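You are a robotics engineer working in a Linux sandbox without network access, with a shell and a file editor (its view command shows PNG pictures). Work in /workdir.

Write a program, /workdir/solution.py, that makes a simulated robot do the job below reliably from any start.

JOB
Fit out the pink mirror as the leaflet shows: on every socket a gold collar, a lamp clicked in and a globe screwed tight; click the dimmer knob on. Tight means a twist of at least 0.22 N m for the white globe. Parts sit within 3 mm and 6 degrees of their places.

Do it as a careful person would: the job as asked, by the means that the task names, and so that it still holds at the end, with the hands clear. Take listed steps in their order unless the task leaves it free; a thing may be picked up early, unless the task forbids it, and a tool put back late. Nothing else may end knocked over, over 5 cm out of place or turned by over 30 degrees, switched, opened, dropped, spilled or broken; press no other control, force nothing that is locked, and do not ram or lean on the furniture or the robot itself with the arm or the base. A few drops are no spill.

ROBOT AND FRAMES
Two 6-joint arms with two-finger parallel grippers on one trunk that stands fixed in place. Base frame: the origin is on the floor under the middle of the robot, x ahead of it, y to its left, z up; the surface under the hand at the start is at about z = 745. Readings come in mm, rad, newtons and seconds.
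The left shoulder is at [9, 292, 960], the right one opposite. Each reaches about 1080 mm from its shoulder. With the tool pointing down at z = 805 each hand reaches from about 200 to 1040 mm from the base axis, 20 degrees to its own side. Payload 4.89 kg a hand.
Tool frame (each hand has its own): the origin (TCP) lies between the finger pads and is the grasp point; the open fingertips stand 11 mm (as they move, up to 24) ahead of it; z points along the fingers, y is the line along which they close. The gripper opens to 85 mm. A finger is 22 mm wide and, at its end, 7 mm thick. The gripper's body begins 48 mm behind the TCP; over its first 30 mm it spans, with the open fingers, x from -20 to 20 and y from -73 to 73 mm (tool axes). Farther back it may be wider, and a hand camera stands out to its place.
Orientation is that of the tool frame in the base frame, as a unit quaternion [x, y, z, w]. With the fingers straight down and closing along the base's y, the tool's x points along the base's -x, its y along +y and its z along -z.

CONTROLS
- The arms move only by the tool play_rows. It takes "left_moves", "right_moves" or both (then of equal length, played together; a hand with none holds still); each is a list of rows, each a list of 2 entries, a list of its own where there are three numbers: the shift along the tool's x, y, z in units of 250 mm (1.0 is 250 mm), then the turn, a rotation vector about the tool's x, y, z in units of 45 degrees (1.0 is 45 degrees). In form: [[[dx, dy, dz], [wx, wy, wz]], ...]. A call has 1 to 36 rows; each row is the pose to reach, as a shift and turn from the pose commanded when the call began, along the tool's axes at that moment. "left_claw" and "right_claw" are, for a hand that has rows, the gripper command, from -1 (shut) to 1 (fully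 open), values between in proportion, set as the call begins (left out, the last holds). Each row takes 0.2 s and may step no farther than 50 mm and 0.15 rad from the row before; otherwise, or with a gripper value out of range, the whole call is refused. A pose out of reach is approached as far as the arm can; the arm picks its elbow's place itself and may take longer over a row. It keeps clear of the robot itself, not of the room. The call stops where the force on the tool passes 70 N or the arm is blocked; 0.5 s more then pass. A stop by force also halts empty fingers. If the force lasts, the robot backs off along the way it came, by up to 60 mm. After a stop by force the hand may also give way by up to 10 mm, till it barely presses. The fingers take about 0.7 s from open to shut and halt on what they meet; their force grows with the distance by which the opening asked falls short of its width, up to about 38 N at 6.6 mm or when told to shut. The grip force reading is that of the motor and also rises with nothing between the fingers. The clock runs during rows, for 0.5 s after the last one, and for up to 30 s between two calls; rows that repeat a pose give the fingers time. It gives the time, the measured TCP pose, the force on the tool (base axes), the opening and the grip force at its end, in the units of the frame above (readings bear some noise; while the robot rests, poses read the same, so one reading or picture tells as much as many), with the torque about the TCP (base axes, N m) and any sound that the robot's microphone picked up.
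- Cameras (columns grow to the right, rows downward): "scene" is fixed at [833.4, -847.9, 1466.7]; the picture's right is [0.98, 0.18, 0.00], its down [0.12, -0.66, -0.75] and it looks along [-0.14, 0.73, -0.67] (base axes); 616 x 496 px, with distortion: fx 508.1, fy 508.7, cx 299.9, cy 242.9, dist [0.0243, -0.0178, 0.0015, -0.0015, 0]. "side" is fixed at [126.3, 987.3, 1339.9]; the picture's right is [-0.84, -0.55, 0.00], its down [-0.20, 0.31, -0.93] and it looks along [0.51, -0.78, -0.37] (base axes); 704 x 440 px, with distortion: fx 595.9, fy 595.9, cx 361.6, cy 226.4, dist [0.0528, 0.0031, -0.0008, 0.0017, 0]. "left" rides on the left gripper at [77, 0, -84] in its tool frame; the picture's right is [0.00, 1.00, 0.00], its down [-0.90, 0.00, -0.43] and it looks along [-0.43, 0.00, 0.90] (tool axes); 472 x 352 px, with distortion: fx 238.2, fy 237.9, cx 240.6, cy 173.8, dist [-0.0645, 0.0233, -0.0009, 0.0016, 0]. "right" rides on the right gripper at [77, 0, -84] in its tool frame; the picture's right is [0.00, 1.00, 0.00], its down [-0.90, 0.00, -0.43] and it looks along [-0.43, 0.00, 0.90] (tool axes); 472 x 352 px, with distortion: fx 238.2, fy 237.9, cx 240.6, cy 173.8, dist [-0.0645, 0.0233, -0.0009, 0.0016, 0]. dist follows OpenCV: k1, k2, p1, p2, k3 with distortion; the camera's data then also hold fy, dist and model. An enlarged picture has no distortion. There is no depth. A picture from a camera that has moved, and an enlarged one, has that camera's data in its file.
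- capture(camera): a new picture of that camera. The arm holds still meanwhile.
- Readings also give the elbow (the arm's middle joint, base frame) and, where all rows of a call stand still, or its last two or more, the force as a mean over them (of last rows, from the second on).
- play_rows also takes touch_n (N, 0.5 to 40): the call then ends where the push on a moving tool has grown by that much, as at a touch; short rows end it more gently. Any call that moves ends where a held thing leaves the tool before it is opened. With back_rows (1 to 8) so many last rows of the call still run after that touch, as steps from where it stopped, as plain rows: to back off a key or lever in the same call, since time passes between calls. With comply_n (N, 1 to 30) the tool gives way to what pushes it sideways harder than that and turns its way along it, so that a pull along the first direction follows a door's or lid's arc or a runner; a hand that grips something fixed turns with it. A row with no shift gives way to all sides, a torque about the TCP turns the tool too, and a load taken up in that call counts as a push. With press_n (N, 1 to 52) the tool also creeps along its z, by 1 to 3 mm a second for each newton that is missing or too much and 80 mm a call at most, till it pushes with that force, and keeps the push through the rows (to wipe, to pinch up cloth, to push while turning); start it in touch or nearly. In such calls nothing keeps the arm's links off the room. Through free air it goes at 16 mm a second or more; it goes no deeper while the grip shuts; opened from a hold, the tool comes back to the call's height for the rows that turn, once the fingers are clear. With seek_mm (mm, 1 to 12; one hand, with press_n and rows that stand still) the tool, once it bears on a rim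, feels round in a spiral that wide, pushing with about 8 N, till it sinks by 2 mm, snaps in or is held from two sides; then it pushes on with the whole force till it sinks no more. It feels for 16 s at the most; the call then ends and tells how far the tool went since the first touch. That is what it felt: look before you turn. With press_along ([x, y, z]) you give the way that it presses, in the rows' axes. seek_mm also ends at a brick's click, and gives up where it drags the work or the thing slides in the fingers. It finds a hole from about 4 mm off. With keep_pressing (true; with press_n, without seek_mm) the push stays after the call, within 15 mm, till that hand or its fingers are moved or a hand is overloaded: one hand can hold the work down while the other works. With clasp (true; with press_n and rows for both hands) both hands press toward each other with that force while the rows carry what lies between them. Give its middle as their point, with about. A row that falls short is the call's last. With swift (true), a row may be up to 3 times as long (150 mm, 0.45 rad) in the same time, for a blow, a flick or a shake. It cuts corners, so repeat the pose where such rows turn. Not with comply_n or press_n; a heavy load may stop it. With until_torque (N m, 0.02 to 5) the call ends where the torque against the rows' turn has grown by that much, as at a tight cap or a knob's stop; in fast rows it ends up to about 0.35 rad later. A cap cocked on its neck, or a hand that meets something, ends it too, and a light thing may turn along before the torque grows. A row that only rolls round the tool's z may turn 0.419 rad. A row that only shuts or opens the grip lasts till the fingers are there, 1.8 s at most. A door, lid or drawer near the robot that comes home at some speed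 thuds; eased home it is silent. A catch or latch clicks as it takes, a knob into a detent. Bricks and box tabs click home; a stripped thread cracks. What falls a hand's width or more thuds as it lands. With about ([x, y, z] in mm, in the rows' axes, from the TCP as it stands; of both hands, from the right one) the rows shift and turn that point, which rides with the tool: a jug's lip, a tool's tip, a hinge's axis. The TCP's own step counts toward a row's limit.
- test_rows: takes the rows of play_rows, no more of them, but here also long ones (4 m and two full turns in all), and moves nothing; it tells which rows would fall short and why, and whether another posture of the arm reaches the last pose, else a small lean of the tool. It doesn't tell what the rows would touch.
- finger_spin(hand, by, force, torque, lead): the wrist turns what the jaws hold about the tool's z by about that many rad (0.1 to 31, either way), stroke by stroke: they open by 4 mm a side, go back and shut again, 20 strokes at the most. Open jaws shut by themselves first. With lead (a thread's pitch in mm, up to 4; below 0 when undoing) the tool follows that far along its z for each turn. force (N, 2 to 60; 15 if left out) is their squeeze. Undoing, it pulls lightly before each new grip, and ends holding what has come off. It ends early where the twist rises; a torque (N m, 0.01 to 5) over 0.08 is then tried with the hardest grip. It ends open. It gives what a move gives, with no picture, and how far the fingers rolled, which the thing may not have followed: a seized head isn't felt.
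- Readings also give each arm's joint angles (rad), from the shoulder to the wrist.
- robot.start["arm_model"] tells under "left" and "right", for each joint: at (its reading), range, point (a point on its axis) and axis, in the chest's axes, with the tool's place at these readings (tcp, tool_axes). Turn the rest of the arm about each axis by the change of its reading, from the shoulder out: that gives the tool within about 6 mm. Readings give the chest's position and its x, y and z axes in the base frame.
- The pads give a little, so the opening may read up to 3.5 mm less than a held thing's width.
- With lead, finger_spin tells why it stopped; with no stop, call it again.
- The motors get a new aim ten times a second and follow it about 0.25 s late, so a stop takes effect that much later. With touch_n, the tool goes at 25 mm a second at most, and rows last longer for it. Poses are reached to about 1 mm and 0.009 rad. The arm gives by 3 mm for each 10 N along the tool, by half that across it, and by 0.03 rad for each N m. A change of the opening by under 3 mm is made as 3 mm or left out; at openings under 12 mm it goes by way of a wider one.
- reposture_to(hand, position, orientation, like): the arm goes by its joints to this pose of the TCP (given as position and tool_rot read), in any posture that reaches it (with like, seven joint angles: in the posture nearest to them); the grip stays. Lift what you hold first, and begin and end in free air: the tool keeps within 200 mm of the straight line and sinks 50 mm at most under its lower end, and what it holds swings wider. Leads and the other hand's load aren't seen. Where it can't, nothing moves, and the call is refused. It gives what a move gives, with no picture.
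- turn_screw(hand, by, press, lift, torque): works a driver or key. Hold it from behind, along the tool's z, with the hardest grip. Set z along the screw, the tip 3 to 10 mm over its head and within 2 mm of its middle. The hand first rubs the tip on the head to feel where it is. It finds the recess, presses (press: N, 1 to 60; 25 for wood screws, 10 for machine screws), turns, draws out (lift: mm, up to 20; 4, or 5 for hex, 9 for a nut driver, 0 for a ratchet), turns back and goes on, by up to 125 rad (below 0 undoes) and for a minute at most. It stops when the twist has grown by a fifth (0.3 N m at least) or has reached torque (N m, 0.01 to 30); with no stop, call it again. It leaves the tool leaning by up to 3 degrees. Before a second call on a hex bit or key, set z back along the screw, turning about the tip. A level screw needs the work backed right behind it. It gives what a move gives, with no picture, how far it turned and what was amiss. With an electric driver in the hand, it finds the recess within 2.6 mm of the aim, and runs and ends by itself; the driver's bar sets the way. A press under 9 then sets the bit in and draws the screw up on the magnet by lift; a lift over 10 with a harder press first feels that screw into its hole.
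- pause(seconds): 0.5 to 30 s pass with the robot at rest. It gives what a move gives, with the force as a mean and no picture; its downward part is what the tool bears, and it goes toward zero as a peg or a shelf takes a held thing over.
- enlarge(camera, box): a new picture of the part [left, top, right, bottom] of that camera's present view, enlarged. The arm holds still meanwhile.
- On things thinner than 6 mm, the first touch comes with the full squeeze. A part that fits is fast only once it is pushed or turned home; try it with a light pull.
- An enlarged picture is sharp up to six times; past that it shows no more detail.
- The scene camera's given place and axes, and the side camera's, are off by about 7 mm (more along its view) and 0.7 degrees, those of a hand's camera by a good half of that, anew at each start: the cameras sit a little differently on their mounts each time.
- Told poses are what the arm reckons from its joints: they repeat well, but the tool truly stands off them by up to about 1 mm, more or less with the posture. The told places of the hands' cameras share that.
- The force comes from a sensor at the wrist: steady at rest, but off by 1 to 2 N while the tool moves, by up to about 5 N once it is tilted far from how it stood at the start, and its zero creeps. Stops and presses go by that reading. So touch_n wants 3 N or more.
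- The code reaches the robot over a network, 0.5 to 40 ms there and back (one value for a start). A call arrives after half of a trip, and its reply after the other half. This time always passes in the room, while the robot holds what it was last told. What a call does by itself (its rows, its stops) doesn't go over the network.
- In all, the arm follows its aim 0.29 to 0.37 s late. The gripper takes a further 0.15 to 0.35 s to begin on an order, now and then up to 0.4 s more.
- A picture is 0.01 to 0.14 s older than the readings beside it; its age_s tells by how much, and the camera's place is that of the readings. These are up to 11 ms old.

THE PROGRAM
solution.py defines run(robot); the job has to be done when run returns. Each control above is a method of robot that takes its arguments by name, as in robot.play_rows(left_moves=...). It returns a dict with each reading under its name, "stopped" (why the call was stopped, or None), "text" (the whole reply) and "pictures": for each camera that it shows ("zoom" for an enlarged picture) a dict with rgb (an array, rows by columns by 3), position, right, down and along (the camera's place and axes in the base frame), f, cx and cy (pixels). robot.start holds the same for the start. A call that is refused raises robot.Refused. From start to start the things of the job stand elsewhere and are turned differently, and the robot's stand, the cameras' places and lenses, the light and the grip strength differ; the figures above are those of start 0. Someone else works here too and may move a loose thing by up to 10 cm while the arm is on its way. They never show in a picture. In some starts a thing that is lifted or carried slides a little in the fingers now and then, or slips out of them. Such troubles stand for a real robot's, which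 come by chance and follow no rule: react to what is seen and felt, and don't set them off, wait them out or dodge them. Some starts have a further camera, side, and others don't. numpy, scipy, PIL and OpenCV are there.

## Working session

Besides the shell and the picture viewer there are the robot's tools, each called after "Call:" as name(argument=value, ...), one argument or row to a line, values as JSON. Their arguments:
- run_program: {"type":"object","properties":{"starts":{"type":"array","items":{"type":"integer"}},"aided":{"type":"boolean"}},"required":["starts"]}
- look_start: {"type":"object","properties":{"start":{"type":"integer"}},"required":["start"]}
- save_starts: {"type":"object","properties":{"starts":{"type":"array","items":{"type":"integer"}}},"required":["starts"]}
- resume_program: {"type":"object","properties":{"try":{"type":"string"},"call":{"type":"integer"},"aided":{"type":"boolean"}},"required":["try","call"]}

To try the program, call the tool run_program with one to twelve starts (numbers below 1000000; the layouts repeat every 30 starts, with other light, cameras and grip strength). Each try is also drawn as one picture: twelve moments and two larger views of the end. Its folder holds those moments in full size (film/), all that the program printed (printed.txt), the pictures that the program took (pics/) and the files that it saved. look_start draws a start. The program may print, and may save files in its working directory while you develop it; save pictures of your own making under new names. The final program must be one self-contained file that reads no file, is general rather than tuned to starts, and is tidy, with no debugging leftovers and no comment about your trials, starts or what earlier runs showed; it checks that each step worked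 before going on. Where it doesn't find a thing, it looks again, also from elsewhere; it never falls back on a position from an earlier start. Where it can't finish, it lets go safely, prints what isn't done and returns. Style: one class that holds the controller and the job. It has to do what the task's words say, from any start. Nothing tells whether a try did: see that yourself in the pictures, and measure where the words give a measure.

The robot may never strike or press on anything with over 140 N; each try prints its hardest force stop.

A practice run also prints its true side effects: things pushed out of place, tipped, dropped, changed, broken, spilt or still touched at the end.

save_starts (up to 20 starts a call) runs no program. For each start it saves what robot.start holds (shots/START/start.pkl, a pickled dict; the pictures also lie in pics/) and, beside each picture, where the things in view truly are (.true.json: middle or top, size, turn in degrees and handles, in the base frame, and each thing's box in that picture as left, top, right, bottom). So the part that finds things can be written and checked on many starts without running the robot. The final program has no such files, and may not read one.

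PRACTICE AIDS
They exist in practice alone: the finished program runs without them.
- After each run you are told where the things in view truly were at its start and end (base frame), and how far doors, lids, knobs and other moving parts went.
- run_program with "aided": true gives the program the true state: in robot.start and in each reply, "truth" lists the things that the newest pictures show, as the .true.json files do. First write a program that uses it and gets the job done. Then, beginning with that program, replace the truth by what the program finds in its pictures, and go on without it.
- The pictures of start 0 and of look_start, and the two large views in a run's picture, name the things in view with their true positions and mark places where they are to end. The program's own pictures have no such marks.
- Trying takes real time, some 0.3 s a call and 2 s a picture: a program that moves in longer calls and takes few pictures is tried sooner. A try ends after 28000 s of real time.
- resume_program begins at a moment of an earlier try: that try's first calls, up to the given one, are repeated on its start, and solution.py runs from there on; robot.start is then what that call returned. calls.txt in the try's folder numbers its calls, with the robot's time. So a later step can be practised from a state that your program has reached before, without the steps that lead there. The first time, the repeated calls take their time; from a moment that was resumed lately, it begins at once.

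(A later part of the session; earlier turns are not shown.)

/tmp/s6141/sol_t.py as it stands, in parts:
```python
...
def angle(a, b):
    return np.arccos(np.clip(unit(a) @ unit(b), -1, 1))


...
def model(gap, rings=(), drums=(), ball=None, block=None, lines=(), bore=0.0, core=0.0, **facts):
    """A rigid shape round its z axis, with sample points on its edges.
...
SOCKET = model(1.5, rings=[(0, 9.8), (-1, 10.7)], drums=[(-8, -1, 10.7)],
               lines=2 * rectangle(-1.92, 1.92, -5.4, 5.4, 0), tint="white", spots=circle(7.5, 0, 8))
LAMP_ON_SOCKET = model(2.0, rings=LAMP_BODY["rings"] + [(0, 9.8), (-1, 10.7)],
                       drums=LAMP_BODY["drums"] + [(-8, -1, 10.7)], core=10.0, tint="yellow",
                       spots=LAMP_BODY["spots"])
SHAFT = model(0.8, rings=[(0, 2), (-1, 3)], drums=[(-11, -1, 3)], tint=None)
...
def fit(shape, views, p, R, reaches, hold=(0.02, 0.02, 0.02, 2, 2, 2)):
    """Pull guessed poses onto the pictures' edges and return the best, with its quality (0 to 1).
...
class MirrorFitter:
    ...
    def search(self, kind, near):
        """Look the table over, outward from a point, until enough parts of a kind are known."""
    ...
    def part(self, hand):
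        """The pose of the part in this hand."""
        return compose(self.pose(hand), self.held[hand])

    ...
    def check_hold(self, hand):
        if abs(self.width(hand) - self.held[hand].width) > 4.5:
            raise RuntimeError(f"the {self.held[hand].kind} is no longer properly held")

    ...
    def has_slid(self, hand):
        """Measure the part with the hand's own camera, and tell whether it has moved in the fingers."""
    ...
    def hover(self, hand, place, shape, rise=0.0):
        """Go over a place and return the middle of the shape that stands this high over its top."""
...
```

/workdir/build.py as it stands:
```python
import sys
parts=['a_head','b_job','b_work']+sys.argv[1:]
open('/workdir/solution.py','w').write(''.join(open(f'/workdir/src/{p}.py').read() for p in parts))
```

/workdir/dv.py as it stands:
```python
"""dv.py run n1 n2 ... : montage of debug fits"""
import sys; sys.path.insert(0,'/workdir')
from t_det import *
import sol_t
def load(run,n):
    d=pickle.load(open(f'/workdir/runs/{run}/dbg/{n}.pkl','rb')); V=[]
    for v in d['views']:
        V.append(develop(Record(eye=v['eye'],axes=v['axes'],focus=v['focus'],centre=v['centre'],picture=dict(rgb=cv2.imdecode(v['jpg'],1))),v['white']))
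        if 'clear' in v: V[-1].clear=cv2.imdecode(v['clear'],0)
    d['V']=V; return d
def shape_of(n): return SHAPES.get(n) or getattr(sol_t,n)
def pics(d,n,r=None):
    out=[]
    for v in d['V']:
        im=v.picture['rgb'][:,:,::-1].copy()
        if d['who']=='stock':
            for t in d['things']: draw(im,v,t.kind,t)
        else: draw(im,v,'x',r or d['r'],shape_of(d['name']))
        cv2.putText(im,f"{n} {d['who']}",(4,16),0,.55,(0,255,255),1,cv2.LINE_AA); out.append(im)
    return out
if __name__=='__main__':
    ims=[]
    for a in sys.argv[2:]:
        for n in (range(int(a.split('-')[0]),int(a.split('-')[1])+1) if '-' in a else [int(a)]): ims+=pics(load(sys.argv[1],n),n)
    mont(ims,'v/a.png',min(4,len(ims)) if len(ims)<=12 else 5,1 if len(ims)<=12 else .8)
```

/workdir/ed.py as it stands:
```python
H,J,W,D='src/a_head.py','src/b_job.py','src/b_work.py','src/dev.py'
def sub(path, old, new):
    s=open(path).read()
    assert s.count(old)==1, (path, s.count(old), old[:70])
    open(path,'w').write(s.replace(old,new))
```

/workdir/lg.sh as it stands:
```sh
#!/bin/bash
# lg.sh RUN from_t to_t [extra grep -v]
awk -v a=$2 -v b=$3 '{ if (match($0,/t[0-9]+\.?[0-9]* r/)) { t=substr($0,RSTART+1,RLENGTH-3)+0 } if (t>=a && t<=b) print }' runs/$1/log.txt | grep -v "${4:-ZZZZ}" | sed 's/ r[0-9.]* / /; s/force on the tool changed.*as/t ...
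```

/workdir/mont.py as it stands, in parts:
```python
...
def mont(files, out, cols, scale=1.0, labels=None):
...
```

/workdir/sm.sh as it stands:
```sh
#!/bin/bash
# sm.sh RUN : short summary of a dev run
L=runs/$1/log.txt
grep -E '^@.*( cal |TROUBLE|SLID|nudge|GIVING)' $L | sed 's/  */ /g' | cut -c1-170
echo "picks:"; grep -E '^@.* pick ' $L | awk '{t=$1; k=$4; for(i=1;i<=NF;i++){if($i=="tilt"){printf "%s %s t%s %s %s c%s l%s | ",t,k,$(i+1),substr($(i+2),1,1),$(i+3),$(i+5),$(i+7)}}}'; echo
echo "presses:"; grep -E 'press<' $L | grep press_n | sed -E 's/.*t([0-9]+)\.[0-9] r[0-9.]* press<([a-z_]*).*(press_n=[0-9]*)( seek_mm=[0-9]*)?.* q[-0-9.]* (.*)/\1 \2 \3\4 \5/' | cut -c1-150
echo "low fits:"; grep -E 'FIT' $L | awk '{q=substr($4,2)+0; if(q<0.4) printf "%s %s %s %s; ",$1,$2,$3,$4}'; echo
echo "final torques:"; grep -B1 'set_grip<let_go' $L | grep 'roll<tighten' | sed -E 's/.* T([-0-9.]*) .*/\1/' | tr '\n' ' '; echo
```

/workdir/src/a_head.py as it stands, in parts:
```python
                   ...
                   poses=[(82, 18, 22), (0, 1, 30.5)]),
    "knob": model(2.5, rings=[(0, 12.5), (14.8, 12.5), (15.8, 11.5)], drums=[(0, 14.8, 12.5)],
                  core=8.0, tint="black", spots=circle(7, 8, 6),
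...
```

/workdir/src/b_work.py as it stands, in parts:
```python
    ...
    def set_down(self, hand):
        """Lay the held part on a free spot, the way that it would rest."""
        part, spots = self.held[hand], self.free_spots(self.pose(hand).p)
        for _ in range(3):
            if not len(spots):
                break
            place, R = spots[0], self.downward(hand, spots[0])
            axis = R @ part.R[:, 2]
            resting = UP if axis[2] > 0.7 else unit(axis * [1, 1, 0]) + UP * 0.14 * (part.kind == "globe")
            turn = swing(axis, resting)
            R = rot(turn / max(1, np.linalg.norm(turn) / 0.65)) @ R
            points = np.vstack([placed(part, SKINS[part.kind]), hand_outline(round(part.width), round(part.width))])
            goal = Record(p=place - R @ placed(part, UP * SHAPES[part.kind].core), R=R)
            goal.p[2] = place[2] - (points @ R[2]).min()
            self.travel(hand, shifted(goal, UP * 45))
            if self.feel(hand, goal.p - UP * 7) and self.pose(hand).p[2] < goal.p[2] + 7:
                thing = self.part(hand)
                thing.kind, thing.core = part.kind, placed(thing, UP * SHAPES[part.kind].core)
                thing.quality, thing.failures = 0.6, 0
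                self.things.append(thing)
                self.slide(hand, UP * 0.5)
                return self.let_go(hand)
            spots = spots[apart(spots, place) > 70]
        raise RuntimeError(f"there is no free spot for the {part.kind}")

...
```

View /workdir/runs/023_start66/film.png

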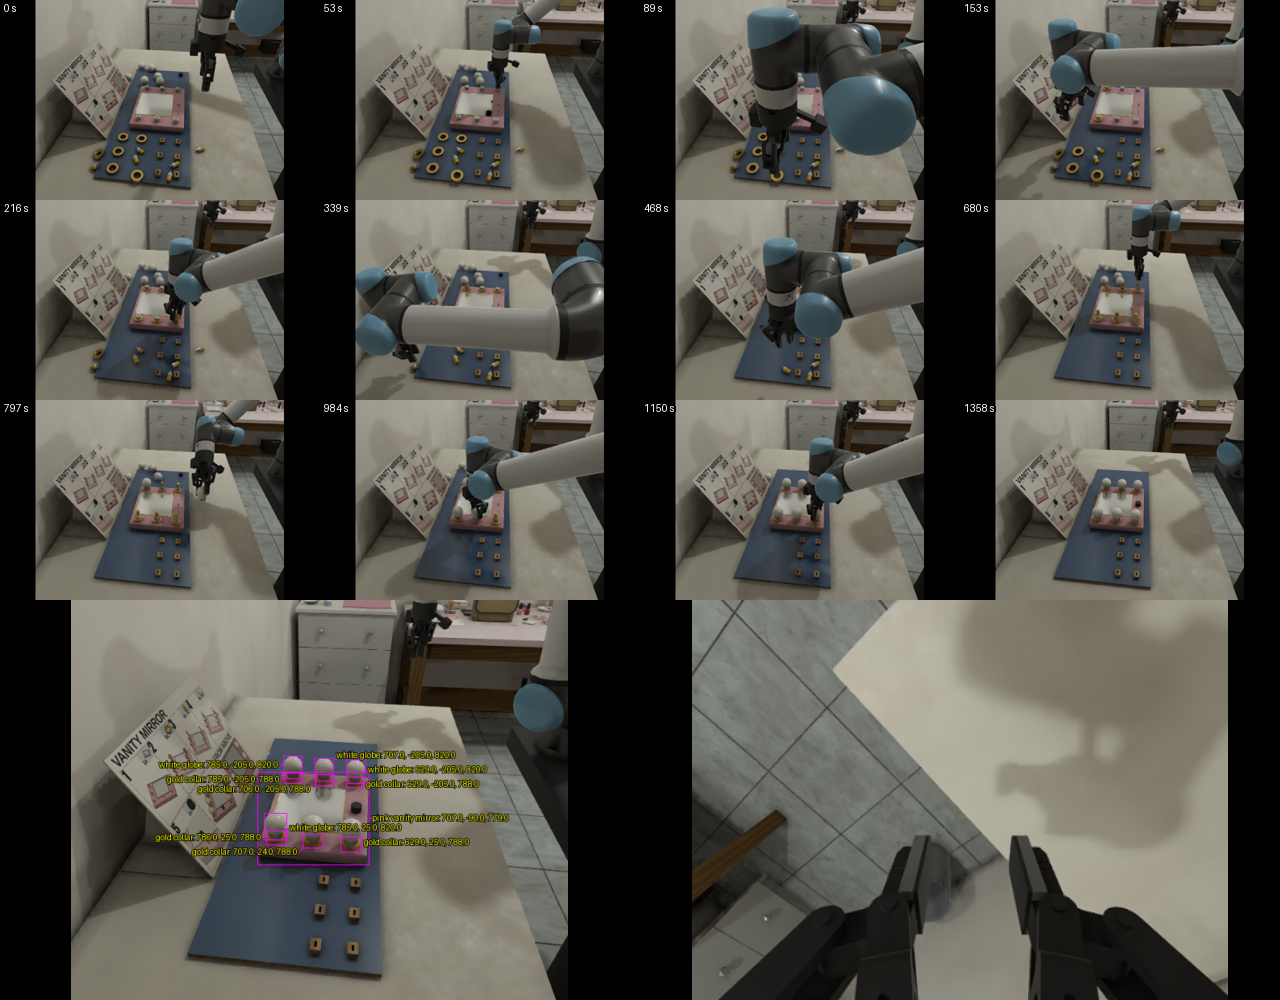

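```bash
cd /workdir && W=190 ./lg.sh 023_start66 425 470 "park\|look_down"; echo ......; W=190 ./lg.sh 023_start66 655 682 "park\|look_down"; echo ......;  W=190 ./lg.sh 023_start66 770 850 "park\|look_down"; echo ....; W=190 ./lg.sh 023_start66 1330 1360 "park\|look_down"
```

```text
 #287 t425.0 press<click_in l n1 p[707.1 24.5 839.2] F[0.6 -0.7 12.6] T0.02 w13.3/36 q0.50 
 #288 t427.2 set_grip<let_go l n1 claw=-0.25 p[707.0 24.5 839.1] F[0.6 0.0 0.3] T0.01 w32.0/0 q0.50 
 #289 t428.3 let_go<click_in l n2 p[707.2 24.7 878.7] F[0.4 0.3 -0.3] T-0.02 w32.0/0 q0.50 
@t428 DONE
@t428 fit_one lamp vacant [3 4 5] known 3 ck 428.3
 STOCK66 l[756 215 760] 93 q0.51
@t434 pick lamp [755.8 214.6 760.4] tilt 93 left pass cost 0.3 lean 0 open 28 place 3
 #296 t439.2 travel<pick l n21 claw=-0.34 p[765.0 199.0 828.0] F[0.6 0.4 0.5] T0.01 w28.4/0 q2.17 
 FIT67 pick lamp q0.68 d[0.4 0.5 0. ] tilt0.4
 #298 t442.0 feel<pick l n10 touch_n=5 p[764.6 198.9 779.1] F[0.3 0.0 0.2] T0.01 w28.4/0 q2.17 
 #299 t443.5 set_grip<close_on l n1 claw=-1.0 p[764.5 198.9 779.1] F[0.4 -0.2 0.4] T0.02 w0.0/28 q2.18 
@t444 TROUBLE RuntimeError the left hand did not get the lamp
 #300 t445.0 set_grip<let_go l n1 claw=-0.25 p[764.5 198.9 779.1] F[0.4 -0.2 0.3] T0.02 w32.0/0 q2.18 
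 #301 t446.1 let_go<free_hands l n2 p[764.5 199.1 824.0] F[0.6 -0.1 -0.3] T-0.01 w32.0/0 q2.18 
@t446 fit_one lamp vacant [3 4 5] known 3 ck 446.1
 STOCK68 l[709 252 760] 93 q0.43
@t454 TROUBLE RuntimeError the lamp is no longer there
 #308 t455.1 set_grip<let_go l n1 claw=1.0 p[712.6 207.1 915.1] F[0.9 0.2 0.1] T-0.01 w85.2/0 q0.33 
 #309 t456.2 let_go<free_hands l n2 p[712.6 207.3 960.2] F[0.7 -0.2 -0.2] T-0.02 w85.2/0 q0.33 
@t456 fit_one lamp vacant [3 4 5] known 3 ck 456.2
 STOCK69 l[637 270 760] 93 q0.50; l[708 252 760] 93 q0.44; h[675 254 763] 0 q0.43; h[675 182 763] 0 q0.41
@t462 pick lamp [708.4 251.7 760.4] tilt 93 left pass cost 0.4 lean 0 open 28 place 3
 #316 t468.0 travel<pick l n21 claw=-0.34 p[718.7 247.9 910.0] F[0.3 0.4 0.1] T0.0 w27.5/0 q2.29 
......
 #429 t655.1 hand_over l n3 claw=1.0 p[530.9 35.2 921.7] F[0.4 0.4 -1.2] T-0.05 w85.2/0 q-1.35 
 FIT90 gauge lamp q0.52 d[-0.7 -1.6 -2.2] tilt1.3
 FIT91 find_blade BLADED_LAMP q0.57 d[ 0.2 -0.1 -0.1] tilt1.2
@t655 held right [ 0.5 -2.9 37.6] axis [ -0.5 1.4 -57.3] blade 103
@t655 install right 5 ck 655.1
 #433 t661.9 travel<hover r n8 p[648.8 -202.3 909.5] F[-0.1 1.0 -0.3] T-0.01 w13.3/35 q-0.08 
 FIT92 hover SOCKET q0.74 d[0.6 1.3 0. ] tilt0.0
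 FIT93 has_slid lamp q0.41 d[-0.1 1.5 -0. ] tilt1.8
@t662 held right [ 0.2 -1.5 37.7] axis [ 1. 0.4 -57.3] blade 103
 #436 t663.8 settle<line_up r n5 p[630.6 -204.3 851.7] F[0.1 0.8 0.2] T-0.01 w13.3/35 q-0.08 
 #437 t664.9 settle<line_up r n2 p[628.8 -203.1 852.6] F[0.4 0.9 -0.2] T-0.01 w13.3/34 q-0.09 
@t665 middle [ 627.9 -204.7 803.4] off [0.3 0.6 0. ]
 short 11.5
 #438 t666.2 feel<lower r n8 touch_n=5 p[628.7 -202.9 851.0] F[0.6 1.0 0.3] T-0.01 w13.3/35 q-0.09 row 4 (right) touch 
 short 9.9
 #439 t669.3 press<click_in r n12 press_n=25 p[630.0 -202.7 847.0] F[0.5 0.4 23.1] T-0.01 w13.3/34 q-0.09 
 #440 t670.2 press<click_in r n1 p[629.9 -202.7 847.0] F[3.6 1.2 10.5] T-0.03 w13.3/34 q-0.09 
 #441 t676.7 press<click_in r n12 press_n=32 seek_mm=3 p[629.2 -204.0 837.2] F[-0.2 1.1 2.3] T-0.01 w13.3/35 q-0.08 row 12 (right hand): it sank and bears again or is held from tw ['the righ
 #442 t677.6 press<click_in r n1 p[629.2 -204.0 837.2] F[-0.4 0.9 0.4] T-0.01 w13.3/35 q-0.08 
 #443 t678.9 set_grip<let_go r n1 claw=-0.25 p[630.1 -204.1 837.3] F[0.2 1.2 0.0] T-0.01 w32.0/0 q-0.08 
 #444 t680.1 let_go<click_in r n2 p[631.0 -204.7 882.8] F[0.4 0.8 -0.3] T-0.03 w32.5/0 q-0.08 
@t680 DONE
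@t680 fit_one globe vacant [0 1 2 3 4 5] known 6 ck 680.1
......
 STOCK100 g[ 726 -290 785] 0 q0.88; g[ 742 -354 776] 78 q0.64
@t771 pick globe [ 725.7 -289.9 784.6] tilt 0 right fit cost -0.2 lean 0 open 57 place 0
 #499 t774.3 travel<pick r n12 claw=0.34 p[725.8 -290.6 842.2] F[0.0 1.3 0.6] T0.0 w57.1/0 q-0.79 
 FIT101 pick globe q0.93 d[-0. -0.1 -0. ] tilt0.1
 #501 t777.1 feel<pick r n10 touch_n=5 p[725.5 -289.6 794.1] F[0.1 1.4 0.7] T-0.02 w57.1/0 q-0.79 
 #502 t779.1 set_grip<close_on r n1 claw=-1.0 p[725.5 -289.6 794.0] F[0.1 1.1 0.7] T-0.01 w44.0/35 q-0.79 
 #503 t780.0 pick<pick r n1 p[725.2 -289.7 839.1] F[0.2 1.0 0.2] T-0.01 w44.0/35 q-0.79 
@t780 held right [ 0.1 0.1 39.9] axis [ 0. -0.1 -57.3] blade -135
 #504 t782.9 travel<show r n9 p[531.1 -28.2 916.7] F[-0.3 -1.1 1.0] T0.03 w44.0/35 q-0.25 
 #505 t787.6 show l n20 claw=1.0 p[532.2 39.0 925.4] F[0.6 1.0 -0.8] T-0.06 w85.2/0 q-1.35 
 FIT102 gauge globe q0.60 d[-0. 8.1 -9.8] tilt86.9
@t788 held right [ 3.3 -3.3 38. ] axis [ -1.4 2.1 -57.2] blade -135
@t788 install right 0 ck 787.6
 #509 t794.8 travel<hover r n10 p[788.8 44.5 909.2] F[-0.2 0.7 0.5] T-0.01 w44.0/34 q-0.94 
 FIT103 hover LAMP_ON_SOCKET q0.59 d[-0.1 0.1 0. ] tilt0.0
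 FIT104 has_slid globe q0.78 d[-1.3 2.8 -1.8] tilt2.0
@t795 held right [ 0.8 -1.4 39.8] axis [ -0.1 0.6 -57.3] blade -135
@t795 SLID
 #512 t797.3 travel<show r n8 p[530.7 -27.1 917.3] F[-0.2 -1.1 1.1] T0.05 w44.0/35 q-0.25 
 #513 t802.0 show<line_up l n20 claw=1.0 p[532.4 38.8 925.2] F[0.3 1.2 -1.0] T-0.04 w85.2/0 q-1.35 
 FIT105 gauge globe q0.60 d[-0. 8.3 -9.7] tilt87.6
@t802 held right [ 3.1 -2.9 38.3] axis [ -1.2 2.1 -57.3] blade -135
 #517 t809.3 travel<hover r n10 p[788.5 44.2 909.1] F[-0.3 1.0 0.2] T-0.01 w44.0/34 q-0.94 
 FIT106 hover LAMP_ON_SOCKET q0.59 d[-0.1 -0.1 0. ] tilt0.0
 FIT107 has_slid globe q0.78 d[-0.9 2.8 -2.1] tilt1.8
@t809 held right [ 0.6 -1.4 40.5] axis [ -0.1 0.6 -57.3] blade -135
@t809 SLID
 #520 t811.7 travel<show r n8 p[530.3 -27.4 918.0] F[-0.1 -0.5 1.2] T0.05 w44.0/35 q-0.25 
 #521 t816.5 show<line_up l n20 claw=1.0 p[532.3 39.3 925.6] F[0.5 1.2 -0.7] T-0.05 w85.2/0 q-1.35 
 FIT108 gauge globe q0.61 d[-0.2 8.6 -9.5] tilt88.2
@t816 held right [ 2.8 -2.7 38.7] axis [ -1.8 1.5 -57.3] blade -135
 #525 t824.0 travel<hover r n10 p[788.7 44.3 909.0] F[0.1 1.2 0.2] T-0.01 w44.0/35 q-0.94 
 FIT109 hover LAMP_ON_SOCKET q0.60 d[-0. 0.1 -0. ] tilt0.0
 FIT110 has_slid globe q0.81 d[-0.8 2.8 -1.8] tilt1.9
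@t824 held right [ 0.3 -1.3 40.6] axis [ -0.2 0.4 -57.3] blade -135
@t824 SLID
 #528 t826.6 travel<show r n8 p[530.2 -27.9 917.9] F[-0.2 -0.8 0.7] T0.03 w44.0/34 q-0.25 
 #529 t831.4 show<line_up l n20 claw=1.0 p[531.9 38.9 926.5] F[0.4 0.9 -0.8] T-0.06 w85.2/0 q-1.35 
 FIT111 gauge globe q0.70 d[ 0.1 8.1 -8.1] tilt89.3
@t831 held right [-0.5 -2.2 38.6] axis [ 1. 0.3 -57.3] blade -135
 #532 t834.4 settle<line_up r n9 p[783.2 26.1 874.2] F[0.1 1.1 0.4] T-0.01 w44.0/35 q-0.10 
@t834 middle [784. 25. 803.4] off [-0. 0.1 -0. ]
 short 42.8
 #533 t836.8 feel<lower r n10 touch_n=5 p[783.2 25.8 839.4] F[-0.4 0.8 1.3] T-0.02 w44.0/34 q-0.10 row 10 (right) touch 
 short 8.0
 #534 t838.2 set_grip<regrip r n1 claw=0.32 p[783.0 26.5 839.4] F[0.0 1.1 0.6] T-0.02 w56.4/0 q-0.10 
 #535 t839.1 regrip<screw_tight r n1 p[784.1 25.5 835.1] F[0.0 1.2 0.5] T-0.03 w56.4/0 q-0.10 
 #536 t841.3 roll<regrip r n7 p[784.2 25.5 835.6] F[-0.1 1.1 0.6] T-0.01 w56.4/0 q-2.85 
 #537 t843.5 set_grip<regrip r n1 claw=-0.09 p[784.1 25.8 835.6] F[0.0 1.6 0.4] T-0.02 w43.5/17 q-2.85 
 #538 t845.6 roll<screw_tight r n7 until_torque=0.2 p[783.6 26.1 834.8] F[-2.9 0.4 0.4] T0.01 w42.8/14 q0.00 
 #539 t847.7 roll<screw_tight r n7 until_torque=0.2 p[783.1 25.6 833.8] F[-3.4 0.1 0.5] T0.03 w42.8/14 q2.85 
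 #540 t849.2 set_grip<regrip r n1 claw=0.32 p[783.9 25.7 834.0] F[0.0 1.1 0.4] T-0.01 w56.8/0 q2.85 
....
 STOCK143 k[ 615 -420 762] 0 q0.65
@t1332 pick knob [ 615.4 -420.2 762.1] tilt 0 right fit cost -0.3 lean 0 open 38 place 6
 #820 t1335.4 travel<pick r n8 claw=-0.11 p[614.4 -420.2 829.1] F[0.1 1.4 0.6] T-0.01 w38.1/0 q-0.24 
 FIT144 pick knob q0.68 d[ 0.1 0.1 -0. ] tilt0.1
 #822 t1338.2 feel<pick r n10 touch_n=5 p[615.3 -420.2 781.5] F[-0.1 1.9 0.8] T0.01 w38.1/0 q-0.24 
 #823 t1339.7 set_grip<close_on r n1 claw=-1.0 p[615.2 -420.2 781.4] F[-0.1 2.0 0.8] T0.01 w24.8/35 q-0.24 
 #824 t1340.6 pick<pick r n1 p[615.3 -420.2 825.6] F[-0.6 1.6 0.5] T-0.01 w24.8/35 q-0.24 
@t1341 held right [-0.3 0. 27.3] axis [ 0.1 -0.2 -57.3] blade 180
@t1341 install right 6 ck 1340.6
 #825 t1343.6 travel<hover r n11 p[642.0 -89.8 909.1] F[-0.3 1.0 0.5] T-0.01 w24.8/35 q0.29 
 FIT145 hover SHAFT q0.66 d[-0.4 0. 0. ] tilt0.0
 FIT146 has_slid knob q0.77 d[-1.4 -0.9 2. ] tilt1.1
@t1344 held right [ 1.1 -0.9 25.1] axis [ -1. 0. -57.3] blade 180
@t1344 SLID
 #828 t1345.4 settle<line_up r n5 p[622.2 -90.3 824.6] F[0.1 1.3 1.0] T-0.01 w24.8/35 q0.30 
@t1345 middle [621.2 -90.4 795.4] off [-0.2 0. 0. ]
 short 15.1
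 #829 t1346.8 feel<lower r n10 touch_n=5 p[621.4 -89.7 821.6] F[-0.3 2.0 1.1] T-0.01 w24.8/35 q0.30 row 5 (right) touch 
 short 12.1
 #830 t1350.0 press<click_in r n12 press_n=25 p[622.0 -89.5 808.6] F[-9.0 -1.7 24.4] T-0.03 w24.5/35 q0.30 ['heard: snap']
 #831 t1350.9 press<click_in r n1 p[622.0 -89.4 808.6] F[-5.6 0.3 10.4] T-0.04 w24.5/35 q0.30 
 #832 t1352.6 set_grip<let_go r n1 claw=-0.12 p[621.9 -89.5 808.5] F[-0.1 1.4 0.9] T0.0 w37.2/0 q0.31 
 #833 t1353.7 let_go<click_in r n2 p[621.7 -89.7 849.9] F[0.2 1.5 0.2] T-0.03 w37.2/0 q0.30 
@t1354 DONE
```

```bash
cd /workdir && cat > /tmp/t7.py <<'E'
import re,sys,numpy as np
np.set_printoptions(precision=1,suppress=True,linewidth=200)
def vec(s): return np.array([float(x) for x in re.findall(r'-?\d+\.?\d*',s)])
for run in sys.argv[1:]:
    L=open(f'/workdir/runs/{run}/log.txt').read().split('\n'); print(run)
    for i,l in enumerate(L):
        if 'middle [' in l:
            k=max(j for j in range(i) if ' held ' in L[j]); hand=L[k].split()[3]; held=vec(re.search(r'held \w+ (\[.*?\])',L[k]).group(1)); ax=vec(re.search(r'axis (\[.*?\])',L[k]).group(1))
            kind=[re.search(r'fit_one (\w+)',x).group(1) for x in L[:i] if 'fit_one' in x and 'vacant' in x][-1]
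            if kind not in('lamp','knob'): continue
            mid=vec(re.search(r'middle (\[.*?\])',l).group(1)); p0=vec(re.search(r' p(\[.*?\])',L[i-1]).group(1))
            end=[j for j in range(i,min(i+14,len(L))) if 'set_grip<let_go' in L[j]]
            if not end: continue
            e=end[0]; p1=vec(re.search(r' p(\[.*?\])',L[e-1]).group(1)); F=vec(re.search(r' F(\[.*?\])',L[e-1]).group(1))-vec(re.search(r' F(\[.*?\])',L[e]).group(1))
            q=float(re.search(r' q(-?[\d.]+)',L[i-1]).group(1)); foot=np.array([9,292 if hand=='left' else -292]); yaw=np.arctan2(*(p0[:2]-foot)[::-1])
            yaw=yaw-q; X=-np.array([np.cos(yaw),np.sin(yaw)]); Y=np.array([-np.sin(yaw),np.cos(yaw)]); M=np.array([X,Y])
            free=p1[:2]+F[:2]/6.7
            print(' ',kind,hand[0],'held',held[:2],'ax',ax[:2],'q%.1f'%q,'plan-mid',M@(p0-mid)[:2],'final-mid',M@(free-mid[:2]),'err',M@(free-p0[:2]),'seek' if any('seek' in x for x in L[i:e]) else '')
E
python3 /tmp/t7.py 020_start46 021_start63 022_start37 023_start66
```

```text
020_start46
  lamp r held [ 0.1 -1.5] ax [-1.6  0.7] q-0.3 plan-mid [1.  1.1] final-mid [1.  0.5] err [ 0.  -0.6] seek
  lamp l held [-0.1 -1.4] ax [-2.4  2.3] q-0.9 plan-mid [-0.3  1.5] final-mid [0.4 1. ] err [ 0.7 -0.5] 
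  lamp l held [-0.7 -1.4] ax [-0.7  1.8] q0.1 plan-mid [ 1.2 -0.4] final-mid [ 0.3 -0. ] err [-0.9  0.4] 
  lamp r held [-0.8 -0.7] ax [2.  1.3] q0.5 plan-mid [-0.2  0. ] final-mid [-0.9 -1. ] err [-0.7 -1.1] 
  lamp r held [ 1.9 -1.5] ax [-0.6  1.9] q0.0 plan-mid [-1.5  0.5] final-mid [-0.9 -0.1] err [ 0.6 -0.5] seek
  lamp r held [-1.5 -0.5] ax [3.4 0. ] q0.1 plan-mid [-1.2  0.8] final-mid [-1.9  0.7] err [-0.7 -0.1] 
  knob r held [ 1.9 -0.6] ax [-1.4  0.4] q-0.7 plan-mid [-0.9  0.6] final-mid [-0.1  1. ] err [0.8 0.4] 
021_start63
  lamp l held [-0.6  0.4] ax [-0.8 -0.8] q0.3 plan-mid [ 0.8 -1.3] final-mid [ 0.9 -0.2] err [0.  1.1] 
  lamp r held [-0.4  0.4] ax [ 1.  -0.4] q-1.7 plan-mid [-0.4 -0.4] final-mid [-0.1  0.4] err [0.3 0.8] 
  lamp r held [-0.3 -0.4] ax [1.7 0.5] q0.4 plan-mid [-1.4  0.5] final-mid [-1.3 -0.2] err [ 0.2 -0.8] 
  lamp r held [ 0.3 -1.2] ax [0.4 1.3] q0.4 plan-mid [-1.3  0.5] final-mid [-0.9  0. ] err [ 0.4 -0.4] 
  lamp l held [ 0.8 -0.2] ax [-0.9 -0.2] q-0.6 plan-mid [-0.7 -0.3] final-mid [-0.6 -0.3] err [0.1 0.1] 
  lamp r held [ 0.1 -0.5] ax [ 1.8 -0.7] q0.7 plan-mid [-1.2  0.7] final-mid [-1.2  1. ] err [0.  0.2] 
  knob r held [1.2 0. ] ax [-1.  -0.2] q-0.2 plan-mid [-1. -0.] final-mid [0.4 0.3] err [1.4 0.3] seek
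022_start37
  lamp r held [ 1.  -1.7] ax [-0.5  1. ] q0.3 plan-mid [0.1 0.8] final-mid [0.1 0.1] err [ 0.1 -0.7] 
  lamp r held [ 0.1 -0.6] ax [1.1 0.1] q0.2 plan-mid [-0.9  0.8] final-mid [-0.6  0.4] err [ 0.3 -0.4] 
  lamp l held [ 1.2 -0.1] ax [-0.8  0.1] q0.8 plan-mid [0.3 0.6] final-mid [0.3 1. ] err [0.  0.4] 
  lamp r held [ 1.  -1.2] ax [ 2.  -1.8] q0.2 plan-mid [-2.3  2. ] final-mid [-1.8  1.9] err [ 0.5 -0.1] 
  lamp r held [-0.7 -0.6] ax [0.4 0.7] q-0.1 plan-mid [ 0.5 -0.1] final-mid [0.8 0.3] err [0.3 0.4] 
  lamp l held [ 1.2 -0.1] ax [0.  0.1] q0.6 plan-mid [0.2 1.3] final-mid [-0.2  1.2] err [-0.4 -0.1] 
  knob r held [ 2.  -0.7] ax [-1.6  0.4] q-0.2 plan-mid [-1.2  0.3] final-mid [-0.   0.6] err [1.2 0.3] 
023_start66
  lamp r held [ 0.6 -1.2] ax [-0.5  0.1] q0.3 plan-mid [-0.6  1.7] final-mid [-0.   0.8] err [ 0.5 -1. ] 
  lamp r held [ 1.2 -0.8] ax [ 1.1 -1.1] q0.4 plan-mid [-2.6  1.6] final-mid [-2.2  1.1] err [ 0.4 -0.5] 
  lamp l held [ 0.3 -1.3] ax [1.2 0.2] q0.5 plan-mid [0.8 1.5] final-mid [-0.6  2.1] err [-1.4  0.6] 
  lamp r held [-0.3 -1.3] ax [0.4 0.7] q0.3 plan-mid [0.5 0.6] final-mid [0.2 0.1] err [-0.3 -0.6] 
  lamp l held [-1.  -1.2] ax [ 0.1 -1.3] q0.3 plan-mid [1.2 1.5] final-mid [0.3 1.8] err [-0.9  0.3] 
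  lamp r held [ 0.2 -1.5] ax [1.  0.4] q-0.1 plan-mid [-1.2  1.3] final-mid [-1.3  0.4] err [-0.1 -1. ] seek
  knob r held [ 1.1 -0.9] ax [-1.  0.] q0.3 plan-mid [-1.   0.1] final-mid [0.  0.8] err [1.  0.8] 
```

```bash
cd /workdir && sed -n 262,272p src/b_work.py; cat > /tmp/t8.py <<'E'
import sys; sys.path.insert(0,'/workdir')
from dv import *
import re
ims=[]
for run in ['020_start46','021_start63','022_start37','023_start66']:
  for n in re.findall(r'FIT(\d+) has_slid knob',open(f'runs/{run}/log.txt').read()):
    d=load(run,int(n)); p0=np.reshape(d['p'],(-1,3)).mean(0); out=[]
    for r_,h in ((12.5,14.8),(12.8,14.8),(13,14.8),(12.5,16),(12.8,16),(13,16)):
        sh=model(2.5, rings=[(0, r_), (h, r_), (h+1, r_-1)], drums=[(0, h, r_)],core=8.0,tint=None)
        r=fit(sh,d['V'],d['p'],d['R'],d['reaches'],*d['hold']); out.append('%s q%.2f'%(r.p-p0,r.quality))
    print(run[:3],n,' | '.join(out)); ims+=pics(d,int(n))
mont(ims,'v/b.png',4,1)
E
python3 /tmp/t8.py; grep -h "has_slid collar" runs/02[0-3]*/log.txt | awk '{print $4,$5,$6,$7,$8}' | tr '\n' ';'
```

```text
            self.find_blade(hand, self.gauge(hand))

    def has_slid(self, hand):
        """Measure the part with the hand's own camera, and tell whether it has moved in the fingers."""
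        kind, part, axes = self.held[hand].kind, self.part(hand), self.pose(hand).R.T
        tilts = [0] if kind in ("lamp", "globe") else [0, 0.15, -0.15, 0.35, -0.35]
        tried = scatter(part, np.outer([0, 3, -3], axes[0]), np.outer(tilts, axes[1]), SHAPES[kind].core)
        seen = fit(UNTINTED[kind], [self.look_at_held(hand, hand)], *tried, (3.5, 2, 1, 0.5),
                   (0.02, 0.02, 10 if kind == "lamp" else 0.02, 200, 200, 1e6))
        self.update_held(hand, seen)
        return np.linalg.norm(axes[::2] @ (seen.p - part.p)) > 2.6 or angle(seen.R[:, 2], part.R[:, 2]) > 0.07
021 133 [-1.  -0.8  0.9] q0.69 | [-0.2 -0.2 -0.5] q0.67 | [ 0.3  0.1 -1.4] q0.64 | [-0.1 -0.1 -1.4] q0.77 | [ 0.9  0.5 -3. ] q0.75 | [ 1.5  1.  -4.1] q0.73
022 138 [-1.2 -1.2  1.3] q0.65 | [ 0.3 -0.5 -0.7] q0.61 | [ 0.8 -0.3 -1.5] q0.60 | [ 0.3 -0.5 -1.4] q0.69 | [ 1.4 -0.1 -3.1] q0.68 | [ 2.1  0.3 -4.1] q0.67
023 146 [-1.3 -0.9  2. ] q0.75 | [-0.1 -0.9  0.4] q0.71 | [ 0.9 -0.8 -0.9] q0.70 | [ 0.  -0.9 -0.5] q0.79 | [ 1.4 -0.8 -2.3] q0.76 | [ 2.1 -0.8 -3.2] q0.77
q0.75 d[ 0.8 0.1 -1.4];q0.76 d[ 0.6 -0.1 -1.1];q0.74 d[ 0.2 -0.9 -0.6];q0.80 d[ 0. -0.4 0.1];q0.74 d[-0. -0.6 -0.1] tilt0.1;q0.83 d[ 0.6 -0.4 -1.8];q0.60 d[ 0.8 -0.5 -0.6];q0.71 d[-0.1 -0.7 -0.7] tilt0.4;q0.67 d[-0.2 -0.8 0.2] tilt0.5;q0.75 d[ 0.7 -0.6 -1.4];q0.66 d[-0.2 -0.6 -0.4] tilt0.6;q0.75 d[-0. -0.6 0.2] tilt2.2;q0.75 d[ 0.9 -0.5 -1.4];q0.58 d[ 0.2 -1.2 -2.4];q0.64 d[ 0.5 -1.2 -1.8];q0.61 d[ 0.2 -1.5 -1.1];q0.71 d[ 0.4 -1.7 -1.4];q0.63 d[-0.5 -1.3 -0.9] tilt0.3;
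```

View /workdir/v/b.png

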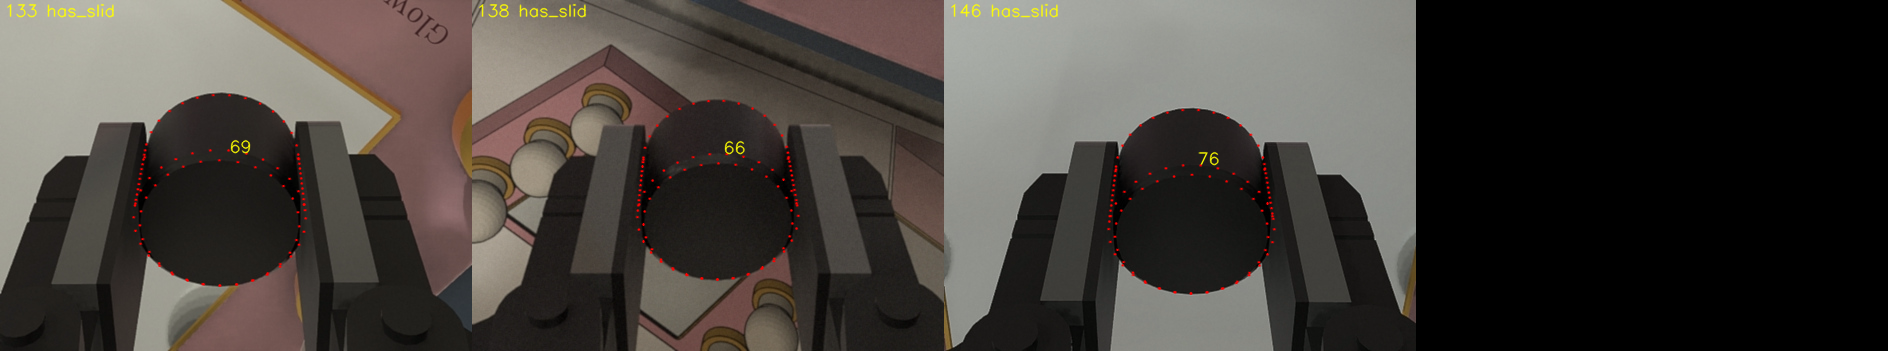

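```bash
cd /workdir && cat > e_tmp.py <<'E'
from ed import *
sub(H,'''rings=[(0, 12.5), (14.8, 12.5), (15.8, 11.5)], drums=[(0, 14.8, 12.5)]''','''rings=[(0, 12.5), (15.8, 12.5), (16.8, 11.5)], drums=[(0, 15.8, 12.5)]''')
sub(W,'''        return np.linalg.norm(axes[::2] @ (seen.p - part.p)) > 2.6 or angle(seen.R[:, 2], part.R[:, 2]) > 0.07
''','''        return (np.linalg.norm(axes[::2] @ (seen.p - part.p)) > (5 if kind == "globe" else 2.6)
                or angle(seen.R[:, 2], part.R[:, 2]) > 0.07)
''')
sub(W,'''        for _ in range(3):
            middle = self.hover(hand, place, {"globe": LAMP_ON_SOCKET, "knob": SHAFT}.get(part.kind, SOCKET))
            self.check_hold(hand)
            if not (self.has_slid(hand) and part.kind in ("lamp", "globe")):
                break
''','''        for last in (False, False, True):
            middle = self.hover(hand, place, {"globe": LAMP_ON_SOCKET, "knob": SHAFT}.get(part.kind, SOCKET))
            self.check_hold(hand)
            if not self.has_slid(hand) or part.kind in ("collar", "knob") or last:
                break
''')
E
python3 e_tmp.py; rm e_tmp.py; python3 build.py dev d_full
```

```text
(no output)
```

Call:
run_program(
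  starts=[75],
)

```text
start 75: the program ran to its end; ended at 1224 s after 782 calls; force stops 0; side effects: none; picture: runs/024_start75/film.png
truly, at the start (base frame, mm): pink vanity mirror middle [610.0, 43.0, 779.0], turned -168.0 degrees; gold collar middle [741.0, 442.0, 758.0], turned 119.0 degrees; gold collar middle [730.0, 333.0, 758.0], turned -90.0 degrees; gold collar middle [734.0, 279.0, 758.0], turned -1.0 degrees; gold collar middle [656.0, 405.0, 758.0], turned -90.0 degrees; gold collar middle [656.0, 333.0, 758.0], turned -90.0 degrees; gold collar middle [656.0, 261.0, 758.0], turned -90.0 degrees; yellow lamp capsule middle [604.0, 371.0, 761.0], turned 147.0 degrees; white globe middle [710.0, -140.0, 781.0], turned -90.0 degrees; yellow lamp capsule middle [575.0, 333.0, 774.0], turned -90.0 degrees; white globe middle [729.0, -303.0, 775.0], turned 123.0 degrees; yellow lamp capsule middle [608.0, 287.0, 761.0], turned 140.0 degrees; white globe middle [647.0, -255.0, 775.0], turned 5.0 degrees; yellow lamp capsule middle [524.0, 281.0, 761.0], turned 36.0 degrees; white globe middle [625.0, -140.0, 781.0], turned -90.0 degrees; yellow lamp capsule middle [556.0, 414.0, 761.0], turned 151.0 degrees
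truly, at the end (base frame, mm): pink vanity mirror middle [610.0, 43.0, 779.0], turned -168.0 degrees; gold collar middle [481.0, 96.0, 788.0], turned -11.0 degrees; gold collar middle [497.0, 20.0, 788.0], turned -132.0 degrees; gold collar middle [514.0, -57.0, 788.0], turned -1.0 degrees; gold collar middle [706.0, 143.0, 788.0], turned -113.0 degrees; gold collar middle [723.0, 68.0, 788.0], turned -103.0 degrees; gold collar middle [739.0, -9.0, 788.0], turned -107.0 degrees; yellow lamp capsule middle [723.0, 67.0, 814.0], turned -167.0 degrees; white globe middle [723.0, 67.0, 820.0], turned -9.0 degrees; yellow lamp capsule middle [739.0, -9.0, 814.0], turned -170.0 degrees; white globe middle [498.0, 19.0, 820.0], turned -159.0 degrees; yellow lamp capsule middle [706.0, 143.0, 814.0], turned -169.0 degrees; white globe middle [706.0, 143.0, 820.0], turned 103.0 degrees; yellow lamp capsule middle [498.0, 19.0, 814.0], turned -168.0 degrees; white globe middle [739.0, -9.0, 820.0], turned -15.0 degrees; yellow lamp capsule middle [481.0, 95.0, 814.0], turned -169.0 degrees
The mirror is fitted out.
sim 1223.5 real 1384 mishaps 0
```

```bash
cd /workdir && ./sm.sh 024_start75; python3 /tmp/t7.py 024_start75; grep -E "short " runs/024_start75/log.txt | tr '\n' ' '
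```

```text
@t28 r34 cal left [-2.8 5.9 -8.4] [0.3 0.1 0.1] 753.6 [610.2 43.5 753.6] -77.9200527537044
@t53 r65 cal right [-3. -0.9 -5.8] [-0.1 0.2 0. ] 753.7 [609.5 42.6 753.7] -78.32810397896533
picks:
@t99 collar t0 l fit c-0.3 l0 | @t128 collar t0 l fit c-0.3 l0 | @t150 collar t0 l fit c1.7 l0 | @t171 collar t0 l fit c1.7 l0 | @t195 collar t0 l fit c-0.3 l0 | @t217 collar t25 l fit c3.0 l25 | @t251 lamp t0 r fit c-0.3 l0 | @t300 lamp t93 l pass c0.0 l0 | @t351 lamp t93 r pass c0.4 l0 | @t397 lamp t93 l shift c1.8 l0 | @t426 lamp t93 r pass c0.0 l0 | @t482 lamp t93 r shift c2.7 l0 | @t509 lamp t93 l pass c-0.2 l0 | @t560 lamp t93 l shift c2.7 l0 | @t587 lamp t93 r pass c-0.2 l0 | @t636 globe t0 l fit c-0.3 l0 | @t730 globe t0 l fit c-0.3 l0 | @t816 globe t79 l pass c0.7 l12 | @t910 globe t79 r pass c1.0 l12 | @t1005 globe t78 r pass c0.8 l12 | @t1098 globe t78 r pass c2.0 l12 | @t1198 knob t27 r fit c3.3 l27 | 
presses:
286 click_in press_n=25  ['heard: snap']
341 click_in press_n=25  ['heard: snap']
387 click_in press_n=25  ['heard: snap']
465 click_in press_n=25  ['heard: snap']
545 click_in press_n=25  ['heard: snap']
622 click_in press_n=25  ['heard: snap']
1215 click_in press_n=25  ['heard: snap']
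low fits:
FIT57 has_slid lamp q0.37; 
final torques:
0.37 0.36 0.38 0.37 0.38 0.38 
024_start75
  lamp r held [-0.7 -0.1] ax [ 1.6 -0.2] q0.8 plan-mid [0.  0.5] final-mid [-0.8  0.4] err [-0.8 -0.2] 
  lamp r held [0.5 0.2] ax [2.6 0.3] q-1.5 plan-mid [-1.9 -0.9] final-mid [-1.5 -0.1] err [0.4 0.8] 
  lamp l held [0.9 0.5] ax [ 1.5 -1.3] q-1.0 plan-mid [-0.  -1.7] final-mid [ 0.3 -1.3] err [0.4 0.4] 
  lamp l held [0.8 0.8] ax [-2.  -1.3] q-0.6 plan-mid [-0.2  0.3] final-mid [-0.4  0.8] err [-0.2  0.5] 
  lamp r held [-0.2  0.4] ax [0.2 0.2] q-1.4 plan-mid [ 0.7 -0.8] final-mid [-0.1 -0.5] err [-0.8  0.3] 
  lamp l held [0.9 0.5] ax [-0.3 -1. ] q-0.8 plan-mid [-0.3 -1.3] final-mid [-0.2 -0.8] err [0.1 0.5] 
  knob r held [-1.6  0.4] ax [1.  0.4] q-0.2 plan-mid [ 0.4 -1.1] final-mid [-0.3 -0.7] err [-0.7  0.4] 
  short 24.4   short -0.5   short 24.5   short -0.5   short 24.1   short -0.7   short 23.5   short -0.8   short 23.8   short -1.0   short 24.1   short -0.9   short 10.8   short 1.7   short 11.4   short 3.3   short 10.7   short 2.4   short 10.8   short 6.7   short 10.5   short 6.2   short 10.8   short 7.0   short 41.8   short 6.2   short 42.5   short 6.3   short 43.2   short 6.6   short 43.3   short 4.9   short 42.7   short 5.8   short 42.9   short 6.0   short 15.6   short 9.3 
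```

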